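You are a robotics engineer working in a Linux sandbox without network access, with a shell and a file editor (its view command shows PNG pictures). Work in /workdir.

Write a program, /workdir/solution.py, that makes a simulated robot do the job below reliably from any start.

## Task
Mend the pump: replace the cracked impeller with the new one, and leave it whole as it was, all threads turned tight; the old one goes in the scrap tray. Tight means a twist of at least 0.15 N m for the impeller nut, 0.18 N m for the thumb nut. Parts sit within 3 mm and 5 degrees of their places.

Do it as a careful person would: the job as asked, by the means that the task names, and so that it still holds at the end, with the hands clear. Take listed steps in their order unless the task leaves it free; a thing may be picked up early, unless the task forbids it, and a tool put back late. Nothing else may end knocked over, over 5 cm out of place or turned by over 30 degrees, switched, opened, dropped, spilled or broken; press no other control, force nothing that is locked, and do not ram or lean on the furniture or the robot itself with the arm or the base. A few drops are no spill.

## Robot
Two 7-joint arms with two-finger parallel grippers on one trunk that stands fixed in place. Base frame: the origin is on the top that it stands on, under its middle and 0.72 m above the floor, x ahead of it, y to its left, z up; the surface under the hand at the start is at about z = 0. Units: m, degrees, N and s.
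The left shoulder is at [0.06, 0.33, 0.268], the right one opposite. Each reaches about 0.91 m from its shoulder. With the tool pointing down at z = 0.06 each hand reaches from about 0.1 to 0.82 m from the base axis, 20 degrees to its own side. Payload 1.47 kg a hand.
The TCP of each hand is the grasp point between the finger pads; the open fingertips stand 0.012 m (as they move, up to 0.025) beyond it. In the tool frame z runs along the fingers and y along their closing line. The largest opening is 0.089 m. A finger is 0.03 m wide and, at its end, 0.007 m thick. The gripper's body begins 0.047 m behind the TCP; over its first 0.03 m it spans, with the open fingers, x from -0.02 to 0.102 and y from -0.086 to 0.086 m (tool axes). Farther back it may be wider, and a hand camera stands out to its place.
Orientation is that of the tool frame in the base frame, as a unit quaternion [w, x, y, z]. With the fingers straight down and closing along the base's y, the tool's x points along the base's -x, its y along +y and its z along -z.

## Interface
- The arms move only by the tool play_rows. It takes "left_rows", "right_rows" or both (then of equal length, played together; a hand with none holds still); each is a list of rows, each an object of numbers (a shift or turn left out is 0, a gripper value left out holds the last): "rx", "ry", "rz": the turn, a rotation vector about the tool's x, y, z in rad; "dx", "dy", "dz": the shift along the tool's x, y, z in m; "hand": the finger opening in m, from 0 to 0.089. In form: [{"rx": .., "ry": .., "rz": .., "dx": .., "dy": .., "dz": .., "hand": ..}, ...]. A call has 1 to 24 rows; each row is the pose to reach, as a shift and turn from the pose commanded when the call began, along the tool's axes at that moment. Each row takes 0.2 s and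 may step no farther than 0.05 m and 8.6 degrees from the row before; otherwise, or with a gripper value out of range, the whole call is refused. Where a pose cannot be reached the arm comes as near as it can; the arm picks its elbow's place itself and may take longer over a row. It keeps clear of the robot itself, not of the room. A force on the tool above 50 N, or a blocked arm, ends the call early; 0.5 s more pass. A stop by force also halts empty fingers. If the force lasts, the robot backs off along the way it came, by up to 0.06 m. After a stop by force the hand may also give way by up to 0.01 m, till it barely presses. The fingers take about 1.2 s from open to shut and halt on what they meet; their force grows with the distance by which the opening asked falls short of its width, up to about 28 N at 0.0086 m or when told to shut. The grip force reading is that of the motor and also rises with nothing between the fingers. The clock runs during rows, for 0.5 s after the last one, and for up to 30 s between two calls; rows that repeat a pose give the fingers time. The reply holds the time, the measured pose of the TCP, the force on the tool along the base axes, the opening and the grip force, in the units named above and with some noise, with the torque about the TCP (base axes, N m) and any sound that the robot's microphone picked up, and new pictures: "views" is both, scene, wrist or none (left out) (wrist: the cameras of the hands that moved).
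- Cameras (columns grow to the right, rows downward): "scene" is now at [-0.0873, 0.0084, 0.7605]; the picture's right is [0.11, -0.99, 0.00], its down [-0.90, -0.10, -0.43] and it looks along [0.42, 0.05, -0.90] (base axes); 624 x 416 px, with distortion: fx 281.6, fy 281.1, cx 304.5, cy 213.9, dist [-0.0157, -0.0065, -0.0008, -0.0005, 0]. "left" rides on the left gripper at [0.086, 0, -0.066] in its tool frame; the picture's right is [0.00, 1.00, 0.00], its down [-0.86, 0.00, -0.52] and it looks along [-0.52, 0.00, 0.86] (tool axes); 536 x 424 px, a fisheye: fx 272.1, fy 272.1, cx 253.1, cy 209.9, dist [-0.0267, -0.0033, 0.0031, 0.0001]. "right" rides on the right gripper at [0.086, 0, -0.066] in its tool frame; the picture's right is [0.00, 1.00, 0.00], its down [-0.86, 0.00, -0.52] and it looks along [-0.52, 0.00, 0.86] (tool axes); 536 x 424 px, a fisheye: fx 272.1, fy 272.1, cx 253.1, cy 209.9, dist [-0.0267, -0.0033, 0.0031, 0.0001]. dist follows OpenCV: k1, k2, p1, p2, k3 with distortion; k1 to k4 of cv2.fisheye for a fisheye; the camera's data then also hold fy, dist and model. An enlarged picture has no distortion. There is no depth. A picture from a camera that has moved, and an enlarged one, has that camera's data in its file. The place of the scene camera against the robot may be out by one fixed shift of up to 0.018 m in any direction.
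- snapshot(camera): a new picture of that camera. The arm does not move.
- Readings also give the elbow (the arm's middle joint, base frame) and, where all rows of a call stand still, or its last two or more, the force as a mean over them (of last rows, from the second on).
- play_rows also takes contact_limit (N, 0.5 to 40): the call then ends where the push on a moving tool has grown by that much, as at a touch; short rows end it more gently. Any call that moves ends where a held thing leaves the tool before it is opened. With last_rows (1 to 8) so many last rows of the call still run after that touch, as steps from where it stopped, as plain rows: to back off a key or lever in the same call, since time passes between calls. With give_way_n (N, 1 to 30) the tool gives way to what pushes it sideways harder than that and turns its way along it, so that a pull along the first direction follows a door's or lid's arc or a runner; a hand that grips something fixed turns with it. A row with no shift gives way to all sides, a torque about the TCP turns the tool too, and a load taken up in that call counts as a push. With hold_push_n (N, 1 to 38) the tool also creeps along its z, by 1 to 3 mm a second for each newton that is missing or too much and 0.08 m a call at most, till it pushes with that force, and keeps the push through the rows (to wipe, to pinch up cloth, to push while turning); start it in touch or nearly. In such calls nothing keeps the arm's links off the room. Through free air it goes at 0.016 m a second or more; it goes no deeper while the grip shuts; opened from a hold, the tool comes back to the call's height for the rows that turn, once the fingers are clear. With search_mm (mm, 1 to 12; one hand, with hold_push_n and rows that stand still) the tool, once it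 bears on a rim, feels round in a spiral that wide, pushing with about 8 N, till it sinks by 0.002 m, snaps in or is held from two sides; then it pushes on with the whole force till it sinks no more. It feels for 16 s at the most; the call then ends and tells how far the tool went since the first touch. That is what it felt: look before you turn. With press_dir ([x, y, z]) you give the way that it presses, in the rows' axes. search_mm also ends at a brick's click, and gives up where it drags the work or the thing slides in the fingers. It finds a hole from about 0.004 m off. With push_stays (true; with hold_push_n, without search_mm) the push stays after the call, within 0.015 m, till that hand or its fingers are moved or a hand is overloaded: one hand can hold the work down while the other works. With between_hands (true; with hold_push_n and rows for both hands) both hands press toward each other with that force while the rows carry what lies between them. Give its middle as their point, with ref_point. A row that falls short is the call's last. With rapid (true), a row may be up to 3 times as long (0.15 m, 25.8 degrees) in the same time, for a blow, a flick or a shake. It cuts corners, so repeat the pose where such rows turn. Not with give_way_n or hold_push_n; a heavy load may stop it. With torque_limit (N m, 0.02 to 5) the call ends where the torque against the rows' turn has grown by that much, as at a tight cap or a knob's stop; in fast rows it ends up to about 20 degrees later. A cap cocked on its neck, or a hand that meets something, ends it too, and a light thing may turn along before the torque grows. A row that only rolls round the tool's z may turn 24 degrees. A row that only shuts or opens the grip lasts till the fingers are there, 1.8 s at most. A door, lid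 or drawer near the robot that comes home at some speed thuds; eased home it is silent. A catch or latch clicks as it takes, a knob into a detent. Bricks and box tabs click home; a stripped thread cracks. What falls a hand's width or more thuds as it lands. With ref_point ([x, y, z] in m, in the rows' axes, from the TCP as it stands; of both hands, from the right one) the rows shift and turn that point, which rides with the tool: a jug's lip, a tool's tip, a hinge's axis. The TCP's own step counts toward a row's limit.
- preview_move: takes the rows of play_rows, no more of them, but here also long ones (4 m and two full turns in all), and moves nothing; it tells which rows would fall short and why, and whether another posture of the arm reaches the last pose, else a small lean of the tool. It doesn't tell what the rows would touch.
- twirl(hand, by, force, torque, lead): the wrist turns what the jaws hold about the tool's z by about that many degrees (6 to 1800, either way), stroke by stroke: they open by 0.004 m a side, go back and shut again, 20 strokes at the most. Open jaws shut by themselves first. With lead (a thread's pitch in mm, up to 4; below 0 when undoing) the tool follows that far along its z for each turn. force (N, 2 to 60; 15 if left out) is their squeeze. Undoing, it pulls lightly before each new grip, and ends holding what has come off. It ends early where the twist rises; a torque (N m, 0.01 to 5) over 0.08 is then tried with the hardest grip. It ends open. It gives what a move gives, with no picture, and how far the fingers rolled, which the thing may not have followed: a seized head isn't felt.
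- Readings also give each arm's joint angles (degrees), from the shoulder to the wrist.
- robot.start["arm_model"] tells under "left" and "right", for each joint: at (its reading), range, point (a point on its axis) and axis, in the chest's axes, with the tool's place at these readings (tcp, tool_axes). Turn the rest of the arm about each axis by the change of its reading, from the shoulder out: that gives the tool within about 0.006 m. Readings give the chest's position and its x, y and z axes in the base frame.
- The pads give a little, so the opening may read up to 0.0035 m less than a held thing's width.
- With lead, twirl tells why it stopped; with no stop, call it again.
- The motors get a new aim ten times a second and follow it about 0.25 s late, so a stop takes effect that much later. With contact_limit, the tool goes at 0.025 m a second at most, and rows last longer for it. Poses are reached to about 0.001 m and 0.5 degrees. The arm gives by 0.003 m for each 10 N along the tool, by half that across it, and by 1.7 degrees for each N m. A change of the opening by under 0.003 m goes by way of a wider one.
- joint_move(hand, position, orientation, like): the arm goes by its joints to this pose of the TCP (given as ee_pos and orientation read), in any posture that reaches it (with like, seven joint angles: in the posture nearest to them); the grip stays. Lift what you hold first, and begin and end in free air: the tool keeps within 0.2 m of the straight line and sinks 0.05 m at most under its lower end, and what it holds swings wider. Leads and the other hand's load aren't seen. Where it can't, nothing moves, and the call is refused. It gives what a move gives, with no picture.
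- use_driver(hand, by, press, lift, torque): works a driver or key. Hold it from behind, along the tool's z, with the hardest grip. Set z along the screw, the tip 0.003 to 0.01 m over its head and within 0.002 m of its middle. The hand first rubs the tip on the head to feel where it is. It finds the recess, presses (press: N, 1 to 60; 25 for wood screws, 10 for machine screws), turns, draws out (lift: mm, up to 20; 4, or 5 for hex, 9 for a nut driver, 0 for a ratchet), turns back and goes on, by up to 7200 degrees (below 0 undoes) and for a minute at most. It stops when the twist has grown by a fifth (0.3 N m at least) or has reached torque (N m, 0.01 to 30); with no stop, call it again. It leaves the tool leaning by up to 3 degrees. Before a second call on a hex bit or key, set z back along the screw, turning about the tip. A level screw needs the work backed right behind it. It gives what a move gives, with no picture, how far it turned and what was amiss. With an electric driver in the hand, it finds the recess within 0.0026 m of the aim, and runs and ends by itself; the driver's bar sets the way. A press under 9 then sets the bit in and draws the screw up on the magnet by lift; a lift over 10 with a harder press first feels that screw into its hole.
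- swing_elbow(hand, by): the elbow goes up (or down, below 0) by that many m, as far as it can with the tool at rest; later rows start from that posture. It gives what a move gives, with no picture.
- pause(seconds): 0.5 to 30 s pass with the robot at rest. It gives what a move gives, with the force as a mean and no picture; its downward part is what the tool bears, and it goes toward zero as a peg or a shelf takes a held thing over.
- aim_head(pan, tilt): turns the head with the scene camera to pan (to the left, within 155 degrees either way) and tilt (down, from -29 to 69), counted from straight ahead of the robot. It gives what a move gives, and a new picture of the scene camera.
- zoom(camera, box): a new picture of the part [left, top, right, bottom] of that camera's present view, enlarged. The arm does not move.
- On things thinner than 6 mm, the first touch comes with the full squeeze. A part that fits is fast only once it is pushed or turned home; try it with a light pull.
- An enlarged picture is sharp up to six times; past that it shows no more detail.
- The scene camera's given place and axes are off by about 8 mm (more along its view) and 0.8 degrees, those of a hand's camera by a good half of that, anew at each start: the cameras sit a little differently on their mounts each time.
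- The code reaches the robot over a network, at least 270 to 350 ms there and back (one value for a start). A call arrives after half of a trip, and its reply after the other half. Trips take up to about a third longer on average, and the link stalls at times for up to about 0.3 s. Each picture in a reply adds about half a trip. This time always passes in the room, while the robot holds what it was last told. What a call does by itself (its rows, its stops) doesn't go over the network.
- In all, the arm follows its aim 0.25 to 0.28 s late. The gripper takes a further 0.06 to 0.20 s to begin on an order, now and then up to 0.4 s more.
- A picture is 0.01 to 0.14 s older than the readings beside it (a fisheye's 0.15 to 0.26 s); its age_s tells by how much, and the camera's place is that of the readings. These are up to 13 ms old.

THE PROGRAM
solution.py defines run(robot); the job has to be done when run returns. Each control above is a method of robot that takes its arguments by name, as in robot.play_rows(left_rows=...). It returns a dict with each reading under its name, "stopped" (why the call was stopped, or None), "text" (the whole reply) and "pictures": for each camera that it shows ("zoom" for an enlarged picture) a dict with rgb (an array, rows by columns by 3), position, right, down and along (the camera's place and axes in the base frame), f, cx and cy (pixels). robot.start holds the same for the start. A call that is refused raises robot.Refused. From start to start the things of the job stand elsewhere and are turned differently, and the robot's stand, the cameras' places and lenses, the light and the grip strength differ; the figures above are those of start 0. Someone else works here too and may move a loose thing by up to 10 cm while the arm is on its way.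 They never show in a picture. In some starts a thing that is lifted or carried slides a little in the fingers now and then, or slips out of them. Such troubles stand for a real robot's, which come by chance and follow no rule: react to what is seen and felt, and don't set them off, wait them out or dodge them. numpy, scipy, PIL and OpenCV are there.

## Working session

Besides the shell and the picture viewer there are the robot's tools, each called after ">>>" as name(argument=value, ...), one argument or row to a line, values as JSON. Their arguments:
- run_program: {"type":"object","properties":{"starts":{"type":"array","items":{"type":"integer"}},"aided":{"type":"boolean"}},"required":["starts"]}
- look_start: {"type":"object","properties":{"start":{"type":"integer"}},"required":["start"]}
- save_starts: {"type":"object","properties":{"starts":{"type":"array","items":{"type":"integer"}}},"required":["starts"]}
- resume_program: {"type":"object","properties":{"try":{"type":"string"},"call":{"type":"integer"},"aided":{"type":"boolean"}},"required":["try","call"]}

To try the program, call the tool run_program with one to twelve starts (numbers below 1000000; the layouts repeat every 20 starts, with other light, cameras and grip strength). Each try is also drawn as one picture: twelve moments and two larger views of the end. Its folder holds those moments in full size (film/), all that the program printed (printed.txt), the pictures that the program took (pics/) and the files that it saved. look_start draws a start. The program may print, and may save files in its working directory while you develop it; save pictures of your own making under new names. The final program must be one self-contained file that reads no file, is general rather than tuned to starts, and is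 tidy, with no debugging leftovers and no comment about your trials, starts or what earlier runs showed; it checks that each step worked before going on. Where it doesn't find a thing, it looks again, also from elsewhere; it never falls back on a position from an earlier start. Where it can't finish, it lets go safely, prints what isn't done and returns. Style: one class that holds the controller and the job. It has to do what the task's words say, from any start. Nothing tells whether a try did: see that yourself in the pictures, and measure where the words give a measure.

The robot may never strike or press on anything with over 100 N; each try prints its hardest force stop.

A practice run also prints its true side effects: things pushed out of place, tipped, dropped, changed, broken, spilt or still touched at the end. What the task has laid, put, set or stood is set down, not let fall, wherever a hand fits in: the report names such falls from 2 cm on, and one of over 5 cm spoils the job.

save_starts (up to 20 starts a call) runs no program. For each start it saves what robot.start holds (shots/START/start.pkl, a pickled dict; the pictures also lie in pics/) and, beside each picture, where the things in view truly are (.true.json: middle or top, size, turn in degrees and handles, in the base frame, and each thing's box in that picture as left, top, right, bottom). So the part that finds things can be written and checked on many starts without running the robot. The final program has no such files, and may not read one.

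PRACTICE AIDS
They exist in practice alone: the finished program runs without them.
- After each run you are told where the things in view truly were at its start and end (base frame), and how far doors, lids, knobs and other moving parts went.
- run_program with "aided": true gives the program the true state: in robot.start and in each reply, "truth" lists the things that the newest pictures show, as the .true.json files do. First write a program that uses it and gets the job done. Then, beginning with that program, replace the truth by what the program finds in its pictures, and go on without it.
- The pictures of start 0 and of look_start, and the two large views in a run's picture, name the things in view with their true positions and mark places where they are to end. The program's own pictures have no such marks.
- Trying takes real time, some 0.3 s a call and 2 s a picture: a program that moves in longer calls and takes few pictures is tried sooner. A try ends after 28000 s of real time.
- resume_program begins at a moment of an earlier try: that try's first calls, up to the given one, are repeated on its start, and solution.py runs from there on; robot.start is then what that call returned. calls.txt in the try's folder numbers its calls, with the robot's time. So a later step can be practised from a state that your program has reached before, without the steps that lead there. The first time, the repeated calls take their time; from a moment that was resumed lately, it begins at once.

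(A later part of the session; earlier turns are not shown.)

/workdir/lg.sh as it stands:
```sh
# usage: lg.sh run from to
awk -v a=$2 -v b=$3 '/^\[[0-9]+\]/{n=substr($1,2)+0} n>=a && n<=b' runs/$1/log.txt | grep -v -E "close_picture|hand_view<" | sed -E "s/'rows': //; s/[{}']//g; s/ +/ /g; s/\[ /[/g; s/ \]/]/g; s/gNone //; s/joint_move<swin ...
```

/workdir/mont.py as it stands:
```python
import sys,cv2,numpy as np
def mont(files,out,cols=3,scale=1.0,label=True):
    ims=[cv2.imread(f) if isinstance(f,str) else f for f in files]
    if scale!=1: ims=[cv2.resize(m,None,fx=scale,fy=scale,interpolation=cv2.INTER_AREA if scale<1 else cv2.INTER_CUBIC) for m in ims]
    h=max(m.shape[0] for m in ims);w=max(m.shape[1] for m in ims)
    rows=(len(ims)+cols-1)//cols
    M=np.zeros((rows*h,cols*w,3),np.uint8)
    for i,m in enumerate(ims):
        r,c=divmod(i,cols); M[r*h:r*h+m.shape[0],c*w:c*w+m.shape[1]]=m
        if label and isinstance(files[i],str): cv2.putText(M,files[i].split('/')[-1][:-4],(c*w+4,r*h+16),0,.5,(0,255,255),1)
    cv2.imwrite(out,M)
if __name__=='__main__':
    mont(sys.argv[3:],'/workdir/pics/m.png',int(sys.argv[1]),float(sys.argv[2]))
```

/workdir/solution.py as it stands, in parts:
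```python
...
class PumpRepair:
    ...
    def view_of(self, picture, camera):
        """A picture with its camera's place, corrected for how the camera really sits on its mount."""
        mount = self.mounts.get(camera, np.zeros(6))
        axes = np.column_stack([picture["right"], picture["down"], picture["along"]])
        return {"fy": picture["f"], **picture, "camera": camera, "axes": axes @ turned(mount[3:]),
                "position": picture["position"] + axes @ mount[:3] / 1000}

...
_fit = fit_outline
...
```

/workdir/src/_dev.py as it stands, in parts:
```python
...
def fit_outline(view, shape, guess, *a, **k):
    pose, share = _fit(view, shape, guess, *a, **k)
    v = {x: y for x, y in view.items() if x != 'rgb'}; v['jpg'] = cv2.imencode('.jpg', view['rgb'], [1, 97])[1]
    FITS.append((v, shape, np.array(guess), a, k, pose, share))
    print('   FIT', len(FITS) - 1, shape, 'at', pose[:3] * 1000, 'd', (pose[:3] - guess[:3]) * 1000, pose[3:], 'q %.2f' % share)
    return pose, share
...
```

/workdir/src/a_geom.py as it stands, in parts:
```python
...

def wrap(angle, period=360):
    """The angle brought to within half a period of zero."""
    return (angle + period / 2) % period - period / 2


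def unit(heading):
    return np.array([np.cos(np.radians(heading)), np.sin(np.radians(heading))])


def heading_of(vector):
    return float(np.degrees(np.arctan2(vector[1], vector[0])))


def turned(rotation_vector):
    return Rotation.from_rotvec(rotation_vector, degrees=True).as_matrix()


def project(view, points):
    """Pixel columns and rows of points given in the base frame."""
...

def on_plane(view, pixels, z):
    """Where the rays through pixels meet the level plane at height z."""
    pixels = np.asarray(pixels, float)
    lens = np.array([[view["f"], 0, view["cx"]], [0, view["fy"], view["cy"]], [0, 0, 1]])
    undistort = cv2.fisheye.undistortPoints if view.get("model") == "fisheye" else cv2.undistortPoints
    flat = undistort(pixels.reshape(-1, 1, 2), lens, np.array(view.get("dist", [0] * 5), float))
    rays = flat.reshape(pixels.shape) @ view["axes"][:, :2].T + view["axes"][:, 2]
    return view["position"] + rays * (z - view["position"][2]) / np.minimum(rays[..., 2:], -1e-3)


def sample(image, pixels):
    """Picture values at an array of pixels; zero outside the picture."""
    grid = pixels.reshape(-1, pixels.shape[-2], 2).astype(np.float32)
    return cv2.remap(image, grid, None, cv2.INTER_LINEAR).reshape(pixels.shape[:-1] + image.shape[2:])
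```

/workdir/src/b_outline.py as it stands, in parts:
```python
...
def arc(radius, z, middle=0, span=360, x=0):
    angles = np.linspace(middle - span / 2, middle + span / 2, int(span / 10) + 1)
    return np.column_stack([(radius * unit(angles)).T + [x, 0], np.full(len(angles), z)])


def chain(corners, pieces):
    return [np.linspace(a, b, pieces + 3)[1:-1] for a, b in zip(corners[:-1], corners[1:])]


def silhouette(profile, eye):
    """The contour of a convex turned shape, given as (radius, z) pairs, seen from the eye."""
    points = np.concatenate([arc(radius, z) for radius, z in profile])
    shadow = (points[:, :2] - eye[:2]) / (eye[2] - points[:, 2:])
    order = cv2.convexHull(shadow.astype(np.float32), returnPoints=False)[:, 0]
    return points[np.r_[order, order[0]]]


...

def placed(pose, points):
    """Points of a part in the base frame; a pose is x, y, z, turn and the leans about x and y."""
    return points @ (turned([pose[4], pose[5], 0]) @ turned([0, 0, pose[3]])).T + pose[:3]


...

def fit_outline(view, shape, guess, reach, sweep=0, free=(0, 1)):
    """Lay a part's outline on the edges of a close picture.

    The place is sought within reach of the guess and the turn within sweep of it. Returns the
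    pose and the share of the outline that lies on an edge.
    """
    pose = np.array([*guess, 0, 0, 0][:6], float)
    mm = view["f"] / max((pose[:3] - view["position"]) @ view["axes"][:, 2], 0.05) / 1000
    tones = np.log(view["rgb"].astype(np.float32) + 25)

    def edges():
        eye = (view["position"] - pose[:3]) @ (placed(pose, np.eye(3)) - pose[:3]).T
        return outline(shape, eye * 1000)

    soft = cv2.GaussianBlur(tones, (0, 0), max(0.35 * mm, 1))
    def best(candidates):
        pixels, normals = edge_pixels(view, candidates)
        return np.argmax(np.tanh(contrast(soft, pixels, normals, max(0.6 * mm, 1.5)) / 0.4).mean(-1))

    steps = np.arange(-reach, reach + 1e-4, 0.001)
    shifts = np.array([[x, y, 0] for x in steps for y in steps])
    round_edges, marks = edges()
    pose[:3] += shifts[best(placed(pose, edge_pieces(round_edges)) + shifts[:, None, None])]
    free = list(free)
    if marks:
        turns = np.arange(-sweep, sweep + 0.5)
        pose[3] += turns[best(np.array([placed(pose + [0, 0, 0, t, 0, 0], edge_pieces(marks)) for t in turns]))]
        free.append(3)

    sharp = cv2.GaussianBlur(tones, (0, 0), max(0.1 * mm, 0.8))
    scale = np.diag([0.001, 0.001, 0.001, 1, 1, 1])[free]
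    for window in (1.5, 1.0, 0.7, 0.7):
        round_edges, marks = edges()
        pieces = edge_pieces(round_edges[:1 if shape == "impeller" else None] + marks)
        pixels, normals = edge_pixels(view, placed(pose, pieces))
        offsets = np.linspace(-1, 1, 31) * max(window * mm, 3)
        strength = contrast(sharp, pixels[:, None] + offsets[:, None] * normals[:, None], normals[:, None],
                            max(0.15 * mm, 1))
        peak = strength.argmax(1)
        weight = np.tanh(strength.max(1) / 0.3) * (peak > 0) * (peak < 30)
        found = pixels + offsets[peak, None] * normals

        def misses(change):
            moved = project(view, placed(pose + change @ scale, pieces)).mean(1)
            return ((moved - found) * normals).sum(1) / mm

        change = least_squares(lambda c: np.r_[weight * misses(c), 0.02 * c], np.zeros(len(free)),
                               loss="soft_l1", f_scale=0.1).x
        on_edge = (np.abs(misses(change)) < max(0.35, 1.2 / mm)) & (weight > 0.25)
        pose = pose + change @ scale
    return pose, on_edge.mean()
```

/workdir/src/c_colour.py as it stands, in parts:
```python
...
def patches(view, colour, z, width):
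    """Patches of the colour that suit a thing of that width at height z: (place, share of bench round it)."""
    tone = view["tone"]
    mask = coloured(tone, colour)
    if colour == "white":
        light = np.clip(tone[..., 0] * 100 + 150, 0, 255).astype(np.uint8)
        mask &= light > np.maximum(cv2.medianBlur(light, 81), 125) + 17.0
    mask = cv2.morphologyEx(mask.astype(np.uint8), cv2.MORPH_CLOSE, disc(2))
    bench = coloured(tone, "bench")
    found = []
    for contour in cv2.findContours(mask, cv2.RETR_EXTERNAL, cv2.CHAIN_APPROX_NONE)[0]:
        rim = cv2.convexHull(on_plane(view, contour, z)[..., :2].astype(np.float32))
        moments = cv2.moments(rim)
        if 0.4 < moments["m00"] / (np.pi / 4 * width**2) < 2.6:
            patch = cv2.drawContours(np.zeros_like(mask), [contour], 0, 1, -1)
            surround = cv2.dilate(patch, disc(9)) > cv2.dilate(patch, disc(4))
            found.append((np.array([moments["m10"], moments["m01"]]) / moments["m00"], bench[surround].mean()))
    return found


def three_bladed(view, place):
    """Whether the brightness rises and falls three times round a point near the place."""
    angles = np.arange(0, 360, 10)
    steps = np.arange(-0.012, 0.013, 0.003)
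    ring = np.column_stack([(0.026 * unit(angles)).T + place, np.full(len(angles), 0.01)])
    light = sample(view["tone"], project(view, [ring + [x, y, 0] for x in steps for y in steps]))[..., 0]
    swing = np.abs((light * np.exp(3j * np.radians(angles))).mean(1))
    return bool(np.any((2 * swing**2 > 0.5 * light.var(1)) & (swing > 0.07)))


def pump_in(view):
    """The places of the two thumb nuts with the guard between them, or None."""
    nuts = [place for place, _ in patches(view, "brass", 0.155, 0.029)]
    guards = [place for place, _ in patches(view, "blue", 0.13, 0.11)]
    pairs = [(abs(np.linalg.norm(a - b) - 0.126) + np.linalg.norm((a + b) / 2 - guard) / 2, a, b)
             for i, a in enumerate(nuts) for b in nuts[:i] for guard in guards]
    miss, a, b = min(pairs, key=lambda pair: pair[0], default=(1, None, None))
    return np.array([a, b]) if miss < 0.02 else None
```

```bash
cd /workdir && ls runs/014_start0/ runs/014_start0/pics | tr '\n' ' ' | sed 's/[0-9a-z_]*\.json //g' | cut -c1-1800; grep "^\[327\]" runs/014_start0/log.txt | cut -c200-600; grep "^\[189\]" runs/014_start0/log.txt | cut -c200-600;  bash lg.sh 014_start0 371 416 120 | grep -v "raise_arms\|JM<use"
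```

```text
runs/014_start0/: calls.txt film film.png fits.pkl log.txt map_034.png map_287.png map_415.png pics printed.txt solution.py state_000.pkl state_005.pkl state_027.pkl state_034.pkl state_102.pkl state_172.pkl state_197.pkl state_263.pkl state_287.pkl state_313.pkl state_415.pkl  runs/014_start0/pics: 000_left.png 000_right.png 000_scene.png 004_scene.png 005_scene.png 006_scene.png 010_zoom.png 011_zoom.png 013_zoom.png 014_zoom.png 017_zoom.png 018_zoom.png 021_zoom.png 022_zoom.png 024_zoom.png 025_zoom.png 028_right.png 030_right.png 033_right.png 039_zoom.png 041_zoom.png 046_zoom.png 128_zoom.png 133_zoom.png 207_zoom.png 213_zoom.png 230_right.png 232_zoom.png 234_zoom.png 239_zoom.png 306_zoom.png 312_zoom.png 331_zoom.png 336_zoom.png 346_zoom.png 359_zoom.png 364_zoom.png 378_right.png 382_left.png 388_scene.png 389_scene.png 390_scene.png 406_right.png 413_right.png 421_right.png 430_left.png 438_left.png 445_left.png 453_left.png 460_left.png 
d pose is now the measured one ['heard: thud', 'stopped (right hand): the held thing left the tool; the commanded pose is now the measured one']
ft the tool; the commanded pose is now the measured one ['stopped in row 13 (right hand): the held thing left the tool; the commanded pose is now the measured one']
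[371] 763 JM<travel r [291.1 -54.3 420.3] yaw -70 F [-0.4,-0.2,0.5] Tz -0.01 gap 69.3 q [45 -20 3 105 1 94 119] 
[373] 767 JM<travel r [303.8 -39. 420.5] yaw 50 F [0.2,-0.4,-0.7] Tz 0.01 gap 69.3 q [52 -16 -2 101 0 94 0] 
[380] 787 JM<travel l [292.1 53.9 419.5] yaw -50 F [0.1,0.5,0.5] Tz 0.01 gap 88.7 q [50 -19 0 105 0 94 0] 
[382] 789 JM<travel l [303.9 38.5 419.4] yaw -50 F [-0.2,-0.5,-0.1] Tz 0.0 gap 88.7 q [50 -16 0 102 0 94 0] 
[387] 805 JM<travel l [291.1 54.3 420.] yaw 70 F [-0.4,-0.1,0.3] Tz 0.0 gap 88.7 q [46 -20 3 105 1 94 119] 
[389] 809 JM<travel l [304.6 39.2 419.9] yaw -50 F [-0.6,0.3,0.2] Tz 0.0 gap 88.7 q [51 -16 -1 101 0 94 0] 
[394] 825 JM<travel l [291.3 53.5 420.4] yaw -170 F [-0.6,1.2,1.0] Tz 0.0 gap 88.7 q [49 -20 0 105 0 94 -120] 
[396] 830 JM<travel l [304.7 38.6 420.] yaw -50 F [0.5,0.1,0.7] Tz -0.01 gap 88.7 q [50 -16 0 101 0 94 0] 
[401] 845 JM<travel l [414.8 266.7 420.6] yaw -10 F [0.1,-0.4,1.6] Tz 0.01 gap 88.7 q [9 -19 0 105 0 94 0] 
[403] 848 JM<travel l [304.1 39.9 419.8] yaw -50 F [-0.1,0.1,0.2] Tz 0.0 gap 88.7 q [50 -16 0 102 0 94 0] 
[408] 864 JM<travel l [414.7 267.4 420.4] yaw 110 F [-0.8,0.1,-0.1] Tz 0.0 gap 88.7 q [11 -19 -1 105 0 94 120] 
[410] 869 JM<travel l [304.5 38.7 420.] yaw -50 F [0.0,-0.4,0.0] Tz -0.01 gap 88.7 q [50 -16 0 102 0 94 0] 
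Trouble in fit the impeller nut: no clear way there is known
[413] 876 visit<pick_up 1 g0.07 [0. 0. 0. -0.] r [304.5 -38.8 420.] yaw 50 F [0.5,1.0,0.2] Tz 0.05 gap 69.3 
Trouble in fit the impeller nut: no clear way there is known
[414] 877 visit<pick_up 1 g0.07 [0. 0. 0. -0.] r [304.4 -38.8 420.] yaw 50 F [0.0,0.0,0.2] Tz -0.02 gap 69.3 
Trouble in fit the impeller nut: no clear way there is known
[415] 878 visit<pick_up 1 g0.07 [0. 0. 0. -0.] r [304.4 -38.8 420.] yaw 50 F [0.0,-0.5,0.0] Tz 0.0 gap 69.3 
Trouble in fit the impeller nut: no clear way there is known
STEP bring the hands clear call 415
Done: bring the hands clear
Not done: fit the impeller nut; fit the guard; fit the near thumb nut; fit the far thumb nut; put the cracked impeller i
```

```bash
cd /workdir && R=runs/014_start0; python3 mont.py 2 1.2 $R/pics/378_right.png $R/pics/390_scene.png $R/pics/406_right.png $R/map_415.png
```

```text
(no output)
```

View /workdir/pics/m.png

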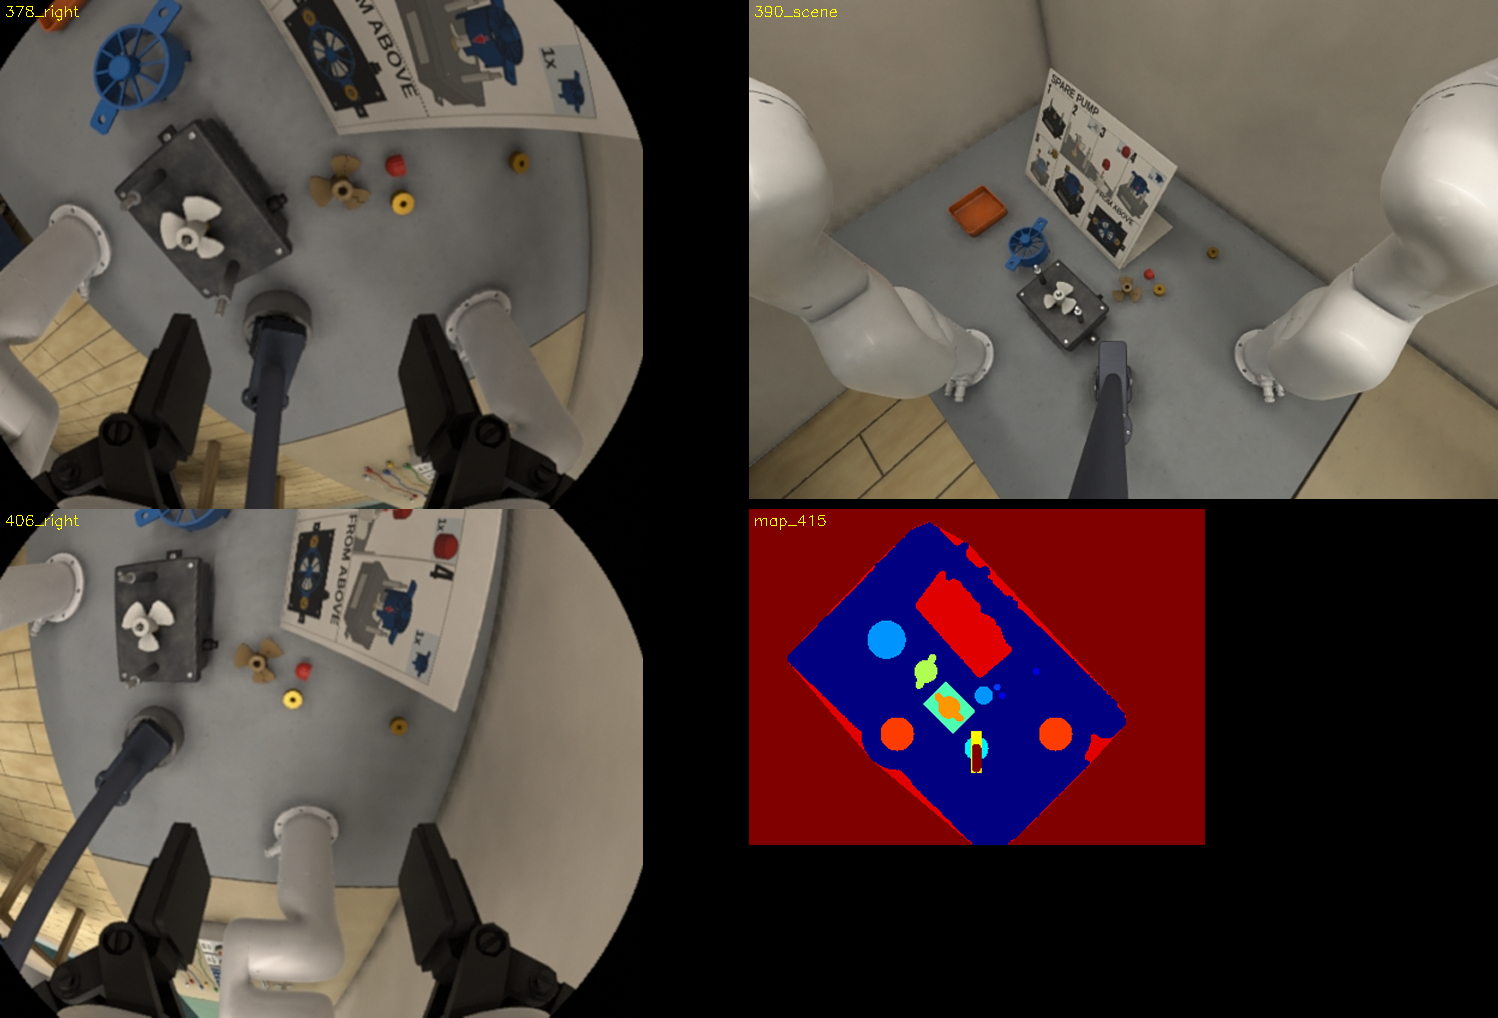

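```bash
cd /workdir && cat > t5.py <<'EOF'
import pickle, json, glob, numpy as np, cv2
import solution as S
np.set_printoptions(precision=1, suppress=True, linewidth=200)
st = pickle.load(open('shots/0/start.pkl','rb'))
am = st['arm_model']['right']
print({k:(v if k!='joints' else [j['range'] for j in v]) for k,v in am.items()} if isinstance(am,dict) else am)
t = json.load(open(glob.glob('shots/0/pics/*scene.true.json')[0]))
print([x for x in (t if isinstance(t,list) else t['things']) if 'leaf' in str(x) or 'tray' in str(x)])
ims=[]
for r in ('014_start3','014_start0'):
    F = pickle.load(open(f'runs/{r}/fits.pkl','rb'))
    for i,(v,shape,guess,a,k,pose,share) in enumerate(F):
        if i<10: continue
        v['rgb']=cv2.imdecode(v['jpg'],1)
        p,q = S._fit(v,shape,guess,*a,free=(0,1,2,4,5))
        print(r[-1],i,shape,'z %.0f'%(guess[2]*1000),(p[:3]-guess[:3])*1000,p[4:],'q %.2f / %.2f'%(q,share))
        if r=='014_start3' and i in (14,17,21,22,23,24,25,26,29,32,38,27): cv2.imwrite(f'pics/f{i}.png',cv2.resize(v['rgb'][...,::-1],(320,320)))
EOF
python3 t5.py; cd pics; python3 ../mont.py 2>/dev/null; cd ..; python3 mont.py 4 1 pics/f{14,17,21,22,23,24,25,26,29,32,38,27}.png
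```

```text
{'at': [47.43, 8.4, 4.44, 87.82, -0.66, 83.81, -128.11], 'range': [[-175.0, 175.0], [-116.0, 118.0], [-175.0, 175.0], [-3.0, 181.0], [-175.0, 175.0], [-95.0, 178.0], [-175.0, 175.0]], 'point': [[0.06, -0.33, 0.0], [0.06, -0.33, 0.0], [0.089, -0.2985, 0.2899], [0.121, -0.2576, 0.2822], [0.337, 0.0163, 0.3224], [0.337, 0.0163, 0.3224], [0.3839, 0.0761, 0.2254]], 'axis': [[0.0, 0.0, 1.0], [-0.7364, 0.6765, 0.0], [0.0988, 0.1076, 0.9893], [-0.786, 0.6182, 0.0113], [0.6136, 0.7822, -0.1078], [-0.7868, 0.6172, -0.0001], [0.0001, 0.0, -1.0]], 'slides': [False, False, False, False, False, False, False], 'tcp': [0.3839, 0.0761, 0.0756], 'tool_axes': [[-1.0, 0.0, -0.0001], [0.0, 1.0, 0.0], [0.0001, 0.0, -1.0]]}
[{'name': 'leaflet', 'centre': [0.497, 0.053, 0.133], 'size': [0.42, 0.193, 0.265], 'yaw': -139.0, 'tilt': 0, 'foot_top_z': [0.0, 0.265], 'box': [254, 78, 385, 211]}, {'name': 'scrap tray', 'centre': [0.449, 0.371, 0.015], 'size': [0.115, 0.12, 0.03], 'yaw': -135.0, 'tilt': 0, 'foot_top_z': [0.0, 0.03], 'box': [189, 130, 238, 172]}]
3 10 impeller z 0 [ 9.3 -7.8  0.4] [-0.8  0.2] q 0.87 / 0.78
3 11 impeller z 0 [ 0.2 -0.3  0.4] [-0.8  0.4] q 0.83 / 0.73
3 12 thumb nut z 140 [0.4 1.2 1.5] [ 1.3 -0.4] q 0.89 / 0.89
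3 13 thumb nut z 0 [0.9 0.2 0.5] [ 0.1 -0.4] q 0.94 / 0.96
3 14 thumb nut z 140 [0.3 1.4 1.6] [ 1.5 -0.5] q 0.89 / 0.89
3 15 thumb nut z 0 [-0.3 -0.5  1. ] [ 0.6 -0.5] q 0.89 / 0.90
3 16 guard z 73 [ 0.3 -0.2  0.6] [-0.2 -0.5] q 0.58 / 0.58
3 17 guard z 0 [-0.5  2.8  0.6] [0.8 0.1] q 0.72 / 0.74
3 18 cap nut z 110 [0.3 0.4 1.6] [ 1.7 -0.3] q 0.74 / 0.83
3 19 cap nut z 0 [-1.5  0.8  0.5] [ 2.4 -0.3] q 0.72 / 0.91
3 20 impeller z 80 [-0.2 -0.7 -0.3] [-0.7  0.4] q 0.82 / 0.71
3 21 impeller z 0 [-0.5 -0.2  0.1] [-0.5  0.1] q 0.83 / 0.79
3 22 impeller z 0 [0.3 0.5 0.8] [-0.5 -0.3] q 0.84 / 0.77
3 23 impeller z 180 [-0.5  2.   1.1] [ 2.2 -0.3] q 0.56 / 0.48
3 24 impeller z 80 [-0.2  0.5  1.3] [ 0.1 -0.4] q 0.76 / 0.71
3 25 cap nut z 0 [-0.3  1.5  0.3] [ 1.8 -1.9] q 0.83 / 0.76
3 26 cap nut z 182 [-1.5 -0.6  1.1] [-2.5  3.3] q 0.79 / 0.68
3 27 cap nut z 110 [0.2 0.2 1.2] [ 1.8 -0.9] q 0.89 / 0.93
3 28 guard z 0 [-0.   1.3  0.4] [ 0.7 -0.4] q 0.71 / 0.71
3 29 guard z 180 [-0.8 -0.3 -0.1] [0.1 0.1] q 0.70 / 0.70
3 30 guard z 73 [-1.   0.1  0.5] [-0.1 -0.1] q 0.58 / 0.58
3 31 thumb nut z 0 [ 0.3 -0.2  0.2] [-0.5 -1. ] q 0.92 / 0.92
3 32 thumb nut z 183 [-2.2 -0.7  1.3] [0.4 0.9] q 0.88 / 0.84
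3 33 thumb nut z 140 [0.6 0.9 1.4] [1.  0.2] q 0.89 / 0.86
3 34 thumb nut z 0 [0.6 0.5 1.1] [ 0.2 -0.5] q 0.90 / 0.91
3 35 thumb nut z 183 [-2.1 -0.3  0.3] [1.  0.7] q 0.78 / 0.81
3 36 thumb nut z 140 [0.6 1.  1.2] [ 1.2 -0.9] q 0.94 / 0.87
3 37 impeller z 0 [ 0.5  5.6 -7.9] [1.4 0.4] q 0.87 / 0.73
3 38 impeller z 4 [-5.2 -1.2 -6.1] [-0.8 -1.8] q 0.70 / 0.74
0 10 impeller z 0 [  9.5 -15.1  -0.2] [-0.3  0.9] q 0.91 / 0.82
0 11 impeller z 0 [-0.6 -0.2  0.1] [-0.1  0.9] q 0.93 / 0.83
0 12 thumb nut z 140 [-0.3  1.6  1.6] [1.2 0.1] q 0.89 / 0.92
0 13 thumb nut z 0 [1.1 0.4 0.7] [0.1 0.3] q 0.90 / 0.90
0 14 thumb nut z 140 [0.4 1.3 1.3] [ 1.5 -0.5] q 0.88 / 0.91
0 15 thumb nut z 0 [-0.8  2.5  0.8] [1.4 0.1] q 0.89 / 0.92
0 16 guard z 73 [-0.   1.1  0.6] [ 0.8 -0.1] q 0.53 / 0.52
0 17 guard z 0 [-8.8  4.4  1.2] [-0.8 -0.6] q 0.77 / 0.67
0 18 guard z 0 [ 1.4 -0.3  1.1] [ 0.1 -0.9] q 0.71 / 0.74
0 19 cap nut z 110 [-0.1  0.6  1.9] [ 1.6 -0.1] q 0.83 / 0.91
0 20 cap nut z 0 [0.1 0.7 0.5] [-0.6 -2.7] q 0.74 / 0.76
0 21 impeller z 80 [-0.4 -0.4 -0.4] [-0.4  0.6] q 0.87 / 0.75
0 22 impeller z 0 [ 0.1 -1.  -0.2] [-0.5  0.7] q 0.87 / 0.74
0 23 impeller z 0 [-0.3 -0.  -0. ] [-0.1  0.9] q 0.90 / 0.82
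0 24 impeller z 180 [0.8 1.8 1.2] [ 1.7 -0.8] q 0.63 / 0.56
0 25 impeller z 80 [-0.1  0.2  1. ] [-0.4 -0.1] q 0.82 / 0.79
0 26 cap nut z 0 [ 1.  -0.6  0.9] [-2.9 -0.7] q 0.80 / 0.72
```

View /workdir/pics/m.png

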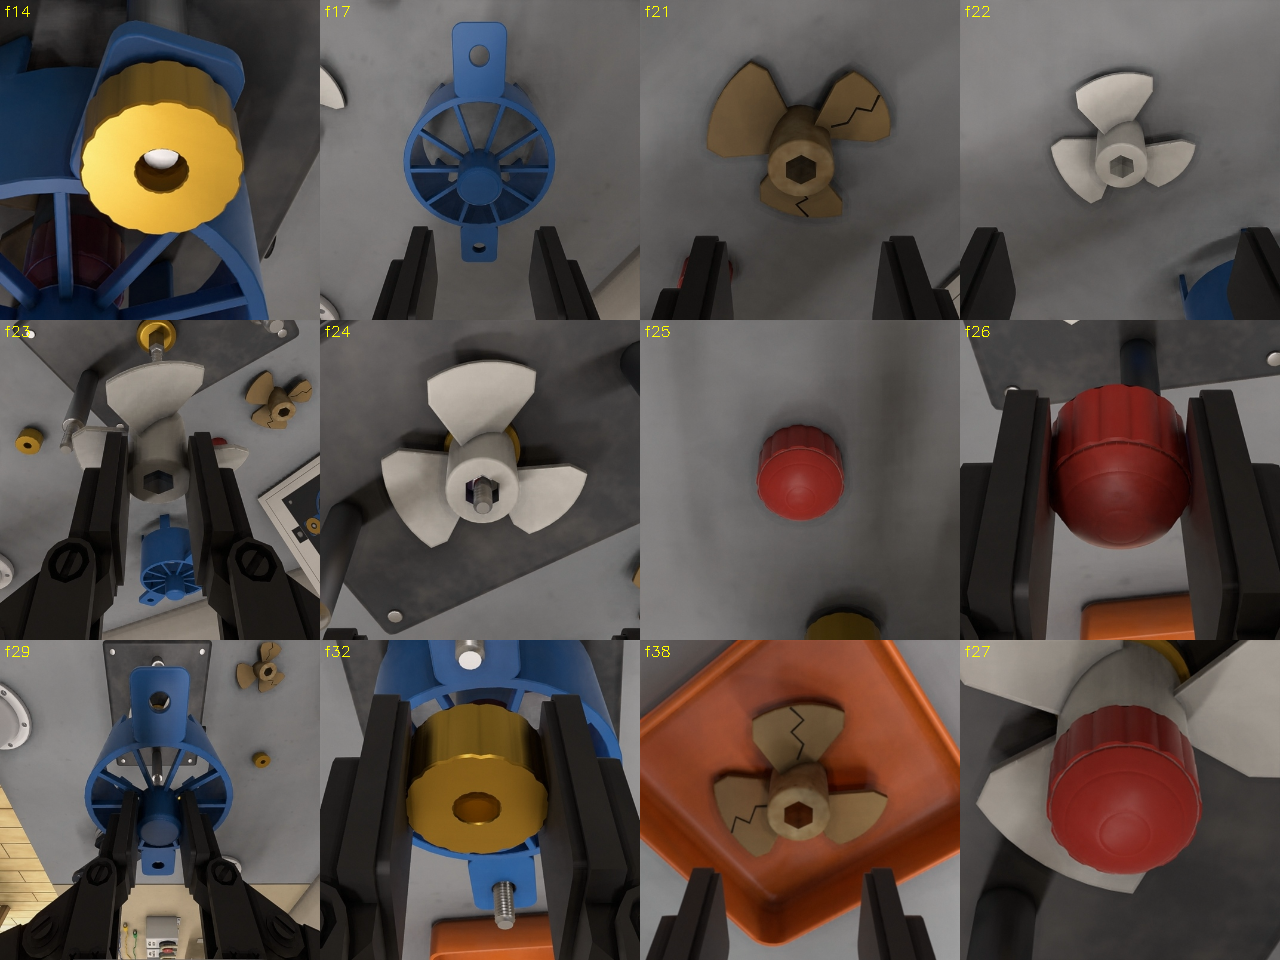

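```bash
cd /workdir
cp -r src src_v1
python3 - <<'EOF'
import json, numpy as np, solution as S
c=json.load(open('runs/014_start0/pics/390_scene.json'))
v=dict(c); v['position']=np.array(c['position']); v['axes']=np.column_stack([c['right'],c['down'],c['along']])
top=S.on_plane(v,[(251.7,57.5),(355.8,139.2)],.265); bot=S.on_plane(v,[(230,143.3),(310,221.7)],0)
print(top.round(3),bot.round(3),(top-bot).round(3))
EOF
cat > src/_head.py <<'EOF'
"""Mend the pump: swap its cracked impeller for the new one and put the old one in the scrap tray."""
import itertools
import re
from types import SimpleNamespace

import cv2
import numpy as np
from scipy.optimize import least_squares, minimize
from scipy.spatial.transform import Rotation

# The robot. Lengths are in m and angles in degrees.
BASES = {"left": np.array([0.06, 0.33]), "right": np.array([0.06, -0.33])}
SHOULDER_Z, WRIST_ABOVE, WRIST_BEHIND = 0.268, 0.2465, 0.076
LINKS, LINK_BENDS = np.array([0.2977, 0.3512]), np.array([10.16, -12.75])
REACH = (0.212, 0.7)
WRIST_RANGE, WRIST_LIMIT, MOST_TILT = 150, 165, 70
OPEN, WIDE, WIDEST = 0.045, 0.07, 0.089
CAMERA_PLACE = np.array([0.086, 0, -0.066])
CAMERA_AXES = np.array([[0, 1, 0], [-0.856, 0, -0.517], [-0.517, 0, 0.856]])
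# Upright cylinders that hold the hand and the forearm: x, y, height of the underside over the TCP, radius.
HAND_DISCS = [(0, side * y, z, radius) for side in (1, -1)
              for y, z, radius in ((0.02, -0.025, 0.016), (0.035, 0.015, 0.02), (0.055, 0.047, 0.026))]
HAND_DISCS += [(0.005, 0, 0.047, 0.026), (0.05, 0, 0.047, 0.022), (0.086, 0, 0.047, 0.025),
               (0, 0, 0.077, 0.045), (0, 0, 0.12, 0.065)]
TILTED_DISCS = [(0.015, 0, -0.1, 0.04), (-0.05, 0, -0.1, 0.065), (-0.11, 0, -0.1, 0.055), (-0.17, 0, -0.04, 0.055),
                (-0.23, 0, -0.01, 0.08), (-0.28, 0, 0.01, 0.08)]
ARM_DISCS = np.array([(-0.076, 0, 0.19, 0.08), (-0.16, 0, 0.25, 0.07)])

# The parts: finger gap on it, TCP's depth over its foot, height, height of the face that places it,
# radius of its footprint and of all of it, width of its coloured patch, rise of its foot as it first
# meets its shaft or stud, the least share of its outline that a picture has to show, and its symmetry.
SHAPES = {
    "thumb nut": dict(width=0.027, depth=0.027, height=0.019, face=0.019, radius=0.015, extent=0.018,
                      patch=0.031, entry=0.008, match=0.5, period=1),
    "cap nut": dict(width=0.024, depth=0.028, height=0.021, face=0.012, radius=0.014, extent=0.016,
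                    patch=0.026, entry=0.007, match=0.5, period=1),
    "impeller": dict(width=0.022, depth=0.044, height=0.03, face=0.03, radius=0.038, extent=0.04,
                     patch=0.07, entry=0.04, match=0.4, period=120),
    "guard": dict(width=0.024, depth=0.094, height=0.087, face=0.067, radius=0.048, extent=0.075,
                  patch=0.115, entry=0.023, match=0.35, period=180),
    "tray": dict(height=0.03, radius=0.08, patch=0.135),
}
STUD_OFFSET, STUD_NUT_TOP, TRAY_FLOOR = 0.063, 0.159, 0.004
MOST_TURNS, SEATED_TWIST, MOST_TWIST = 13, 0.08, 0.4
TRIES = 10

# The map of the bench. What is not seen on it counts as this tall; beyond its rim there may be a wall.
CELL = 0.005
GRID = np.stack(np.meshgrid(np.arange(-0.4, 1, CELL), np.arange(-0.95, 0.95, CELL), [0], indexing="ij"), -1)[:, :, 0]
UNSEEN, WALL = 0.28, 9.0
EOF
python3 - <<'EOF'
s=open('src/a_geom.py').read()
s=s[s.index('def wrap'):]
old=s[s.index('def on_plane'):s.index('def sample')]
new='''def rays_through(view, pixels):
    pixels = np.asarray(pixels, float)
    lens = np.array([[view["f"], 0, view["cx"]], [0, view["fy"], view["cy"]], [0, 0, 1]])
    undistort = cv2.fisheye.undistortPoints if view.get("model") == "fisheye" else cv2.undistortPoints
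    flat = undistort(pixels.reshape(-1, 1, 2), lens, np.array(view.get("dist", [0] * 5), float))
    return flat.reshape(pixels.shape) @ view["axes"][:, :2].T + view["axes"][:, 2]


def on_plane(view, pixels, z):
    """Where the rays through pixels meet the level plane at height z."""
    rays = rays_through(view, pixels)
    return view["position"] + rays * (z - view["position"][2]) / np.minimum(rays[..., 2:], -1e-3)


def meeting_point(views, pixels):
    """The point nearest to the rays through one pixel of each view."""
    across = [np.eye(3) - np.outer(ray, ray) / (ray @ ray) for ray in map(rays_through, views, pixels)]
    return np.linalg.solve(sum(across), sum(matrix @ view["position"] for matrix, view in zip(across, views)))


'''
open('src/a_geom.py','w').write(s.replace(old,new))

s=open('src/b_outline.py').read()
s=s[s.index('def arc'):]
old=s[s.index('def silhouette'):s.index('def placed')]
new='''def lathed(profile):
    """Points of a convex turned shape, given as (radius, z) pairs."""
    return np.concatenate([arc(radius, z) for radius, z in profile])


def blades():
    """For each blade of an impeller, its two sides and its rim."""
    t = np.linspace(-1, 1, 9)
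    edges = [*chain([[12, 8.9, 16], [25, 17.9, 15.4]], 5), *chain([[12, -8.9, 3], [25, -17.9, 3.6]], 5),
             np.column_stack([36.2 - 3.2 * t * t, 15 * t, 9.5 + 4.1 * t])]
    return [[edge @ turned([0, 0, angle]) for edge in edges] for angle in (0, 120, 240)]


def solid(shape):
    """A part as convex pieces, in mm in its own frame."""
    if shape == "thumb nut":
        return [lathed([(13.8, 5.5), (13.8, 19)]), lathed([(9, 0), (9, 6)])]
    if shape == "cap nut":
        return [lathed([(12.5, 0), (12.5, 12), (9.8, 17), (6.6, 19.5), (3, 21)])]
    if shape == "impeller":
        return [lathed([(11.7, 0), (11.7, 30)])] + [np.vstack([*edges, [0, 0, 9.5]]) for edges in blades()]
    return [lathed([(45, 0), (45, 67)]), lathed([(12, 67), (12, 87)]),
            np.array(list(itertools.product((-77, 77), (-13, 13), (63, 67))))]


def silhouette(points, eye):
    """The contour of a convex piece, seen from an eye above it."""
    shadow = (points[:, :2] - eye[:2]) / (eye[2] - points[:, 2:])
    order = cv2.convexHull(shadow.astype(np.float32), returnPoints=False)[:, 0]
    return points[np.r_[order, order[0]]]


def outline(shape, eye):
    """Edges of a part seen from the eye, in mm in its own frame: the round ones, and those that show its turn."""
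    front = heading_of(eye)
    if shape == "thumb nut":
        return [silhouette(solid(shape)[0], eye), arc(13.8, 19, front, 160), arc(4.5, 19)], []
    if shape == "cap nut":
        return [silhouette(solid(shape)[0], eye), arc(11.6, 12, front, 140)], []
    if shape == "impeller":
        bore = chain([[*(6.2 * unit(a)), 30] for a in range(0, 361, 60)], 6)
        return [arc(11.7, 30), arc(5.7, 30)], sum(blades(), bore)
    ears = [arc(5, 67, x=63), *chain([[48, 13, 67], [73, 13, 67]], 8), *chain([[48, -13, 67], [73, -13, 67]], 8),
            *chain([[77, -9, 67], [77, 9, 67]], 6)]
    return [arc(45, 67), arc(41, 67), arc(11, 86.5)], ears + [line * [-1, 1, 1] for line in ears]


'''
s=s.replace(old,new)
s=s.replace('def fit_outline(view, shape, guess, reach, sweep=0, free=(0, 1)):','def fit_outline(view, shape, guess, reach, sweep):')
s=s.replace('    free = list(free)\n','').replace('        free.append(3)\n','')
s=s.replace('scale = np.diag([0.001, 0.001, 0.001, 1, 1, 1])[free]','scale = np.array([0.001, 0.001, 0.001, bool(marks), 1, 1])')
s=s.replace('change @ scale','change * scale').replace('np.zeros(len(free))','np.zeros(6)')
s=s.replace('pose = np.array([*guess, 0, 0, 0][:6], float)','pose = np.array([*guess, 0, 0], float)')
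s+='''

def fit_solid(seen, shape):
    """How a part lies, from its coloured patch in several views: its foot's middle, its axes, and how well that fits."""
    pieces = [piece / 1000 for piece in solid(shape)]
    centre = np.array([0, 0, SHAPES[shape]["height"] / 2])
    views = [patch.view for patch in seen]
    place = meeting_point(views, [patch.pixel for patch in seen])
    scales = [40 / np.ptp(patch.contour, axis=0).max() for patch in seen]

    def drawn(polygons, middle, scale):
        canvas = np.zeros((64, 64), np.uint8)
        for polygon in polygons:
            cv2.fillPoly(canvas, [np.rint(16 * ((polygon - middle) * scale + 32)).astype(np.int32)], 255, cv2.LINE_AA, 4)
        return canvas

    masks = [drawn([patch.contour], patch.pixel, scale) for patch, scale in zip(seen, scales)]

    def compare(angles):
        axes = Rotation.from_euler("ZYZ", angles, degrees=True).as_matrix()
        overlaps, pixels = [], []
        for patch, scale, mask in zip(seen, scales, masks):
            hulls = [cv2.convexHull(project(patch.view, (piece - centre) @ axes.T + place).astype(np.float32))
                     for piece in pieces]
            shift = (centroid(drawn(hulls, patch.pixel, scale)) - 32) / scale
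            model = drawn(hulls, patch.pixel + shift, scale)
            overlaps.append(np.minimum(model, mask).sum() / np.maximum(model, mask).sum())
            pixels.append(project(patch.view, place) - shift)
        return np.mean(overlaps), axes, pixels

    def misfit(angles):
        return -compare(angles)[0]

    grid = itertools.product(range(0, 360, 20), range(10, 180, 20), range(0, SHAPES[shape]["period"], 20))
    fits = [minimize(misfit, start, method="Nelder-Mead",
                     options=dict(initial_simplex=start + 10 * np.eye(4, 3), xatol=0.5, maxfev=100))
            for start in sorted(grid, key=misfit)[:5]]
    overlap, axes, pixels = compare(min(fits, key=lambda fit: fit.fun).x)
    return meeting_point(views, pixels) - axes @ centre, axes, overlap
'''
open('src/b_outline.py','w').write(s)

s=open('src/a_geom.py').read()
s+='''

def centroid(shape):
    """The middle of a polygon, or of what is drawn on a canvas."""
    moments = cv2.moments(shape)
    return np.array([moments["m10"], moments["m01"]]) / max(moments["m00"], 1e-12)
'''
open('src/a_geom.py','w').write(s)

s=open('src/c_colour.py').read()
s=s.replace('at height z: (place, share of bench round it)."""','at height z, with the share of bench round each."""')
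s=s.replace('''        moments = cv2.moments(rim)
        if 0.4 < moments["m00"] / (np.pi / 4 * width**2) < 2.6:''','''        if 0.4 < cv2.contourArea(rim) / (np.pi / 4 * width**2) < 2.6:''')
s=s.replace('''            found.append((np.array([moments["m10"], moments["m01"]]) / moments["m00"], bench[surround].mean()))''',
'''            found.append(SimpleNamespace(view=view, contour=contour[:, 0], pixel=centroid(contour),
                                         place=np.array([*centroid(rim), z]), on_bench=bench[surround].mean()))''')
s=s.replace('[place for place, _ in patches(view, "brass"','[patch.place[:2] for patch in patches(view, "brass"').replace('[place for place, _ in patches(view, "blue"','[patch.place[:2] for patch in patches(view, "blue"')
s=s.replace('def three_bladed(view, place):','def three_bladed(patch):').replace('round a point near the place.','round a point near the patch\'s middle.')
s=s.replace('(0.026 * unit(angles)).T + place,','(0.026 * unit(angles)).T + patch.place[:2],').replace('light = sample(view["tone"], project(view, [ring + [x, y, 0] for x in steps for y in steps]))[..., 0]','light = sample(patch.view["tone"], project(patch.view, [ring + [x, y, 0] for x in steps for y in steps]))[..., 0]')
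open('src/c_colour.py','w').write(s)
EOF
cat > build.sh <<'EOF'
cd /workdir; { cat src/_head.py; for f in a_geom b_outline c_colour d_class; do echo; echo; cat src/$f.py; done; [ "$1" = final ] || cat src/_dev.py; } > solution.py; python3 -c "import solution" && python3 -m pyflakes solution.py 2>/dev/null; wc -l solution.py
EOF
```

```text
[[ 0.7  0.2  0.3]
 [ 0.4 -0.1  0.3]] [[ 0.6  0.3  0. ]
 [ 0.3 -0.   0. ]] [[ 0.1 -0.1  0.3]
 [ 0.1 -0.1  0.3]]
```

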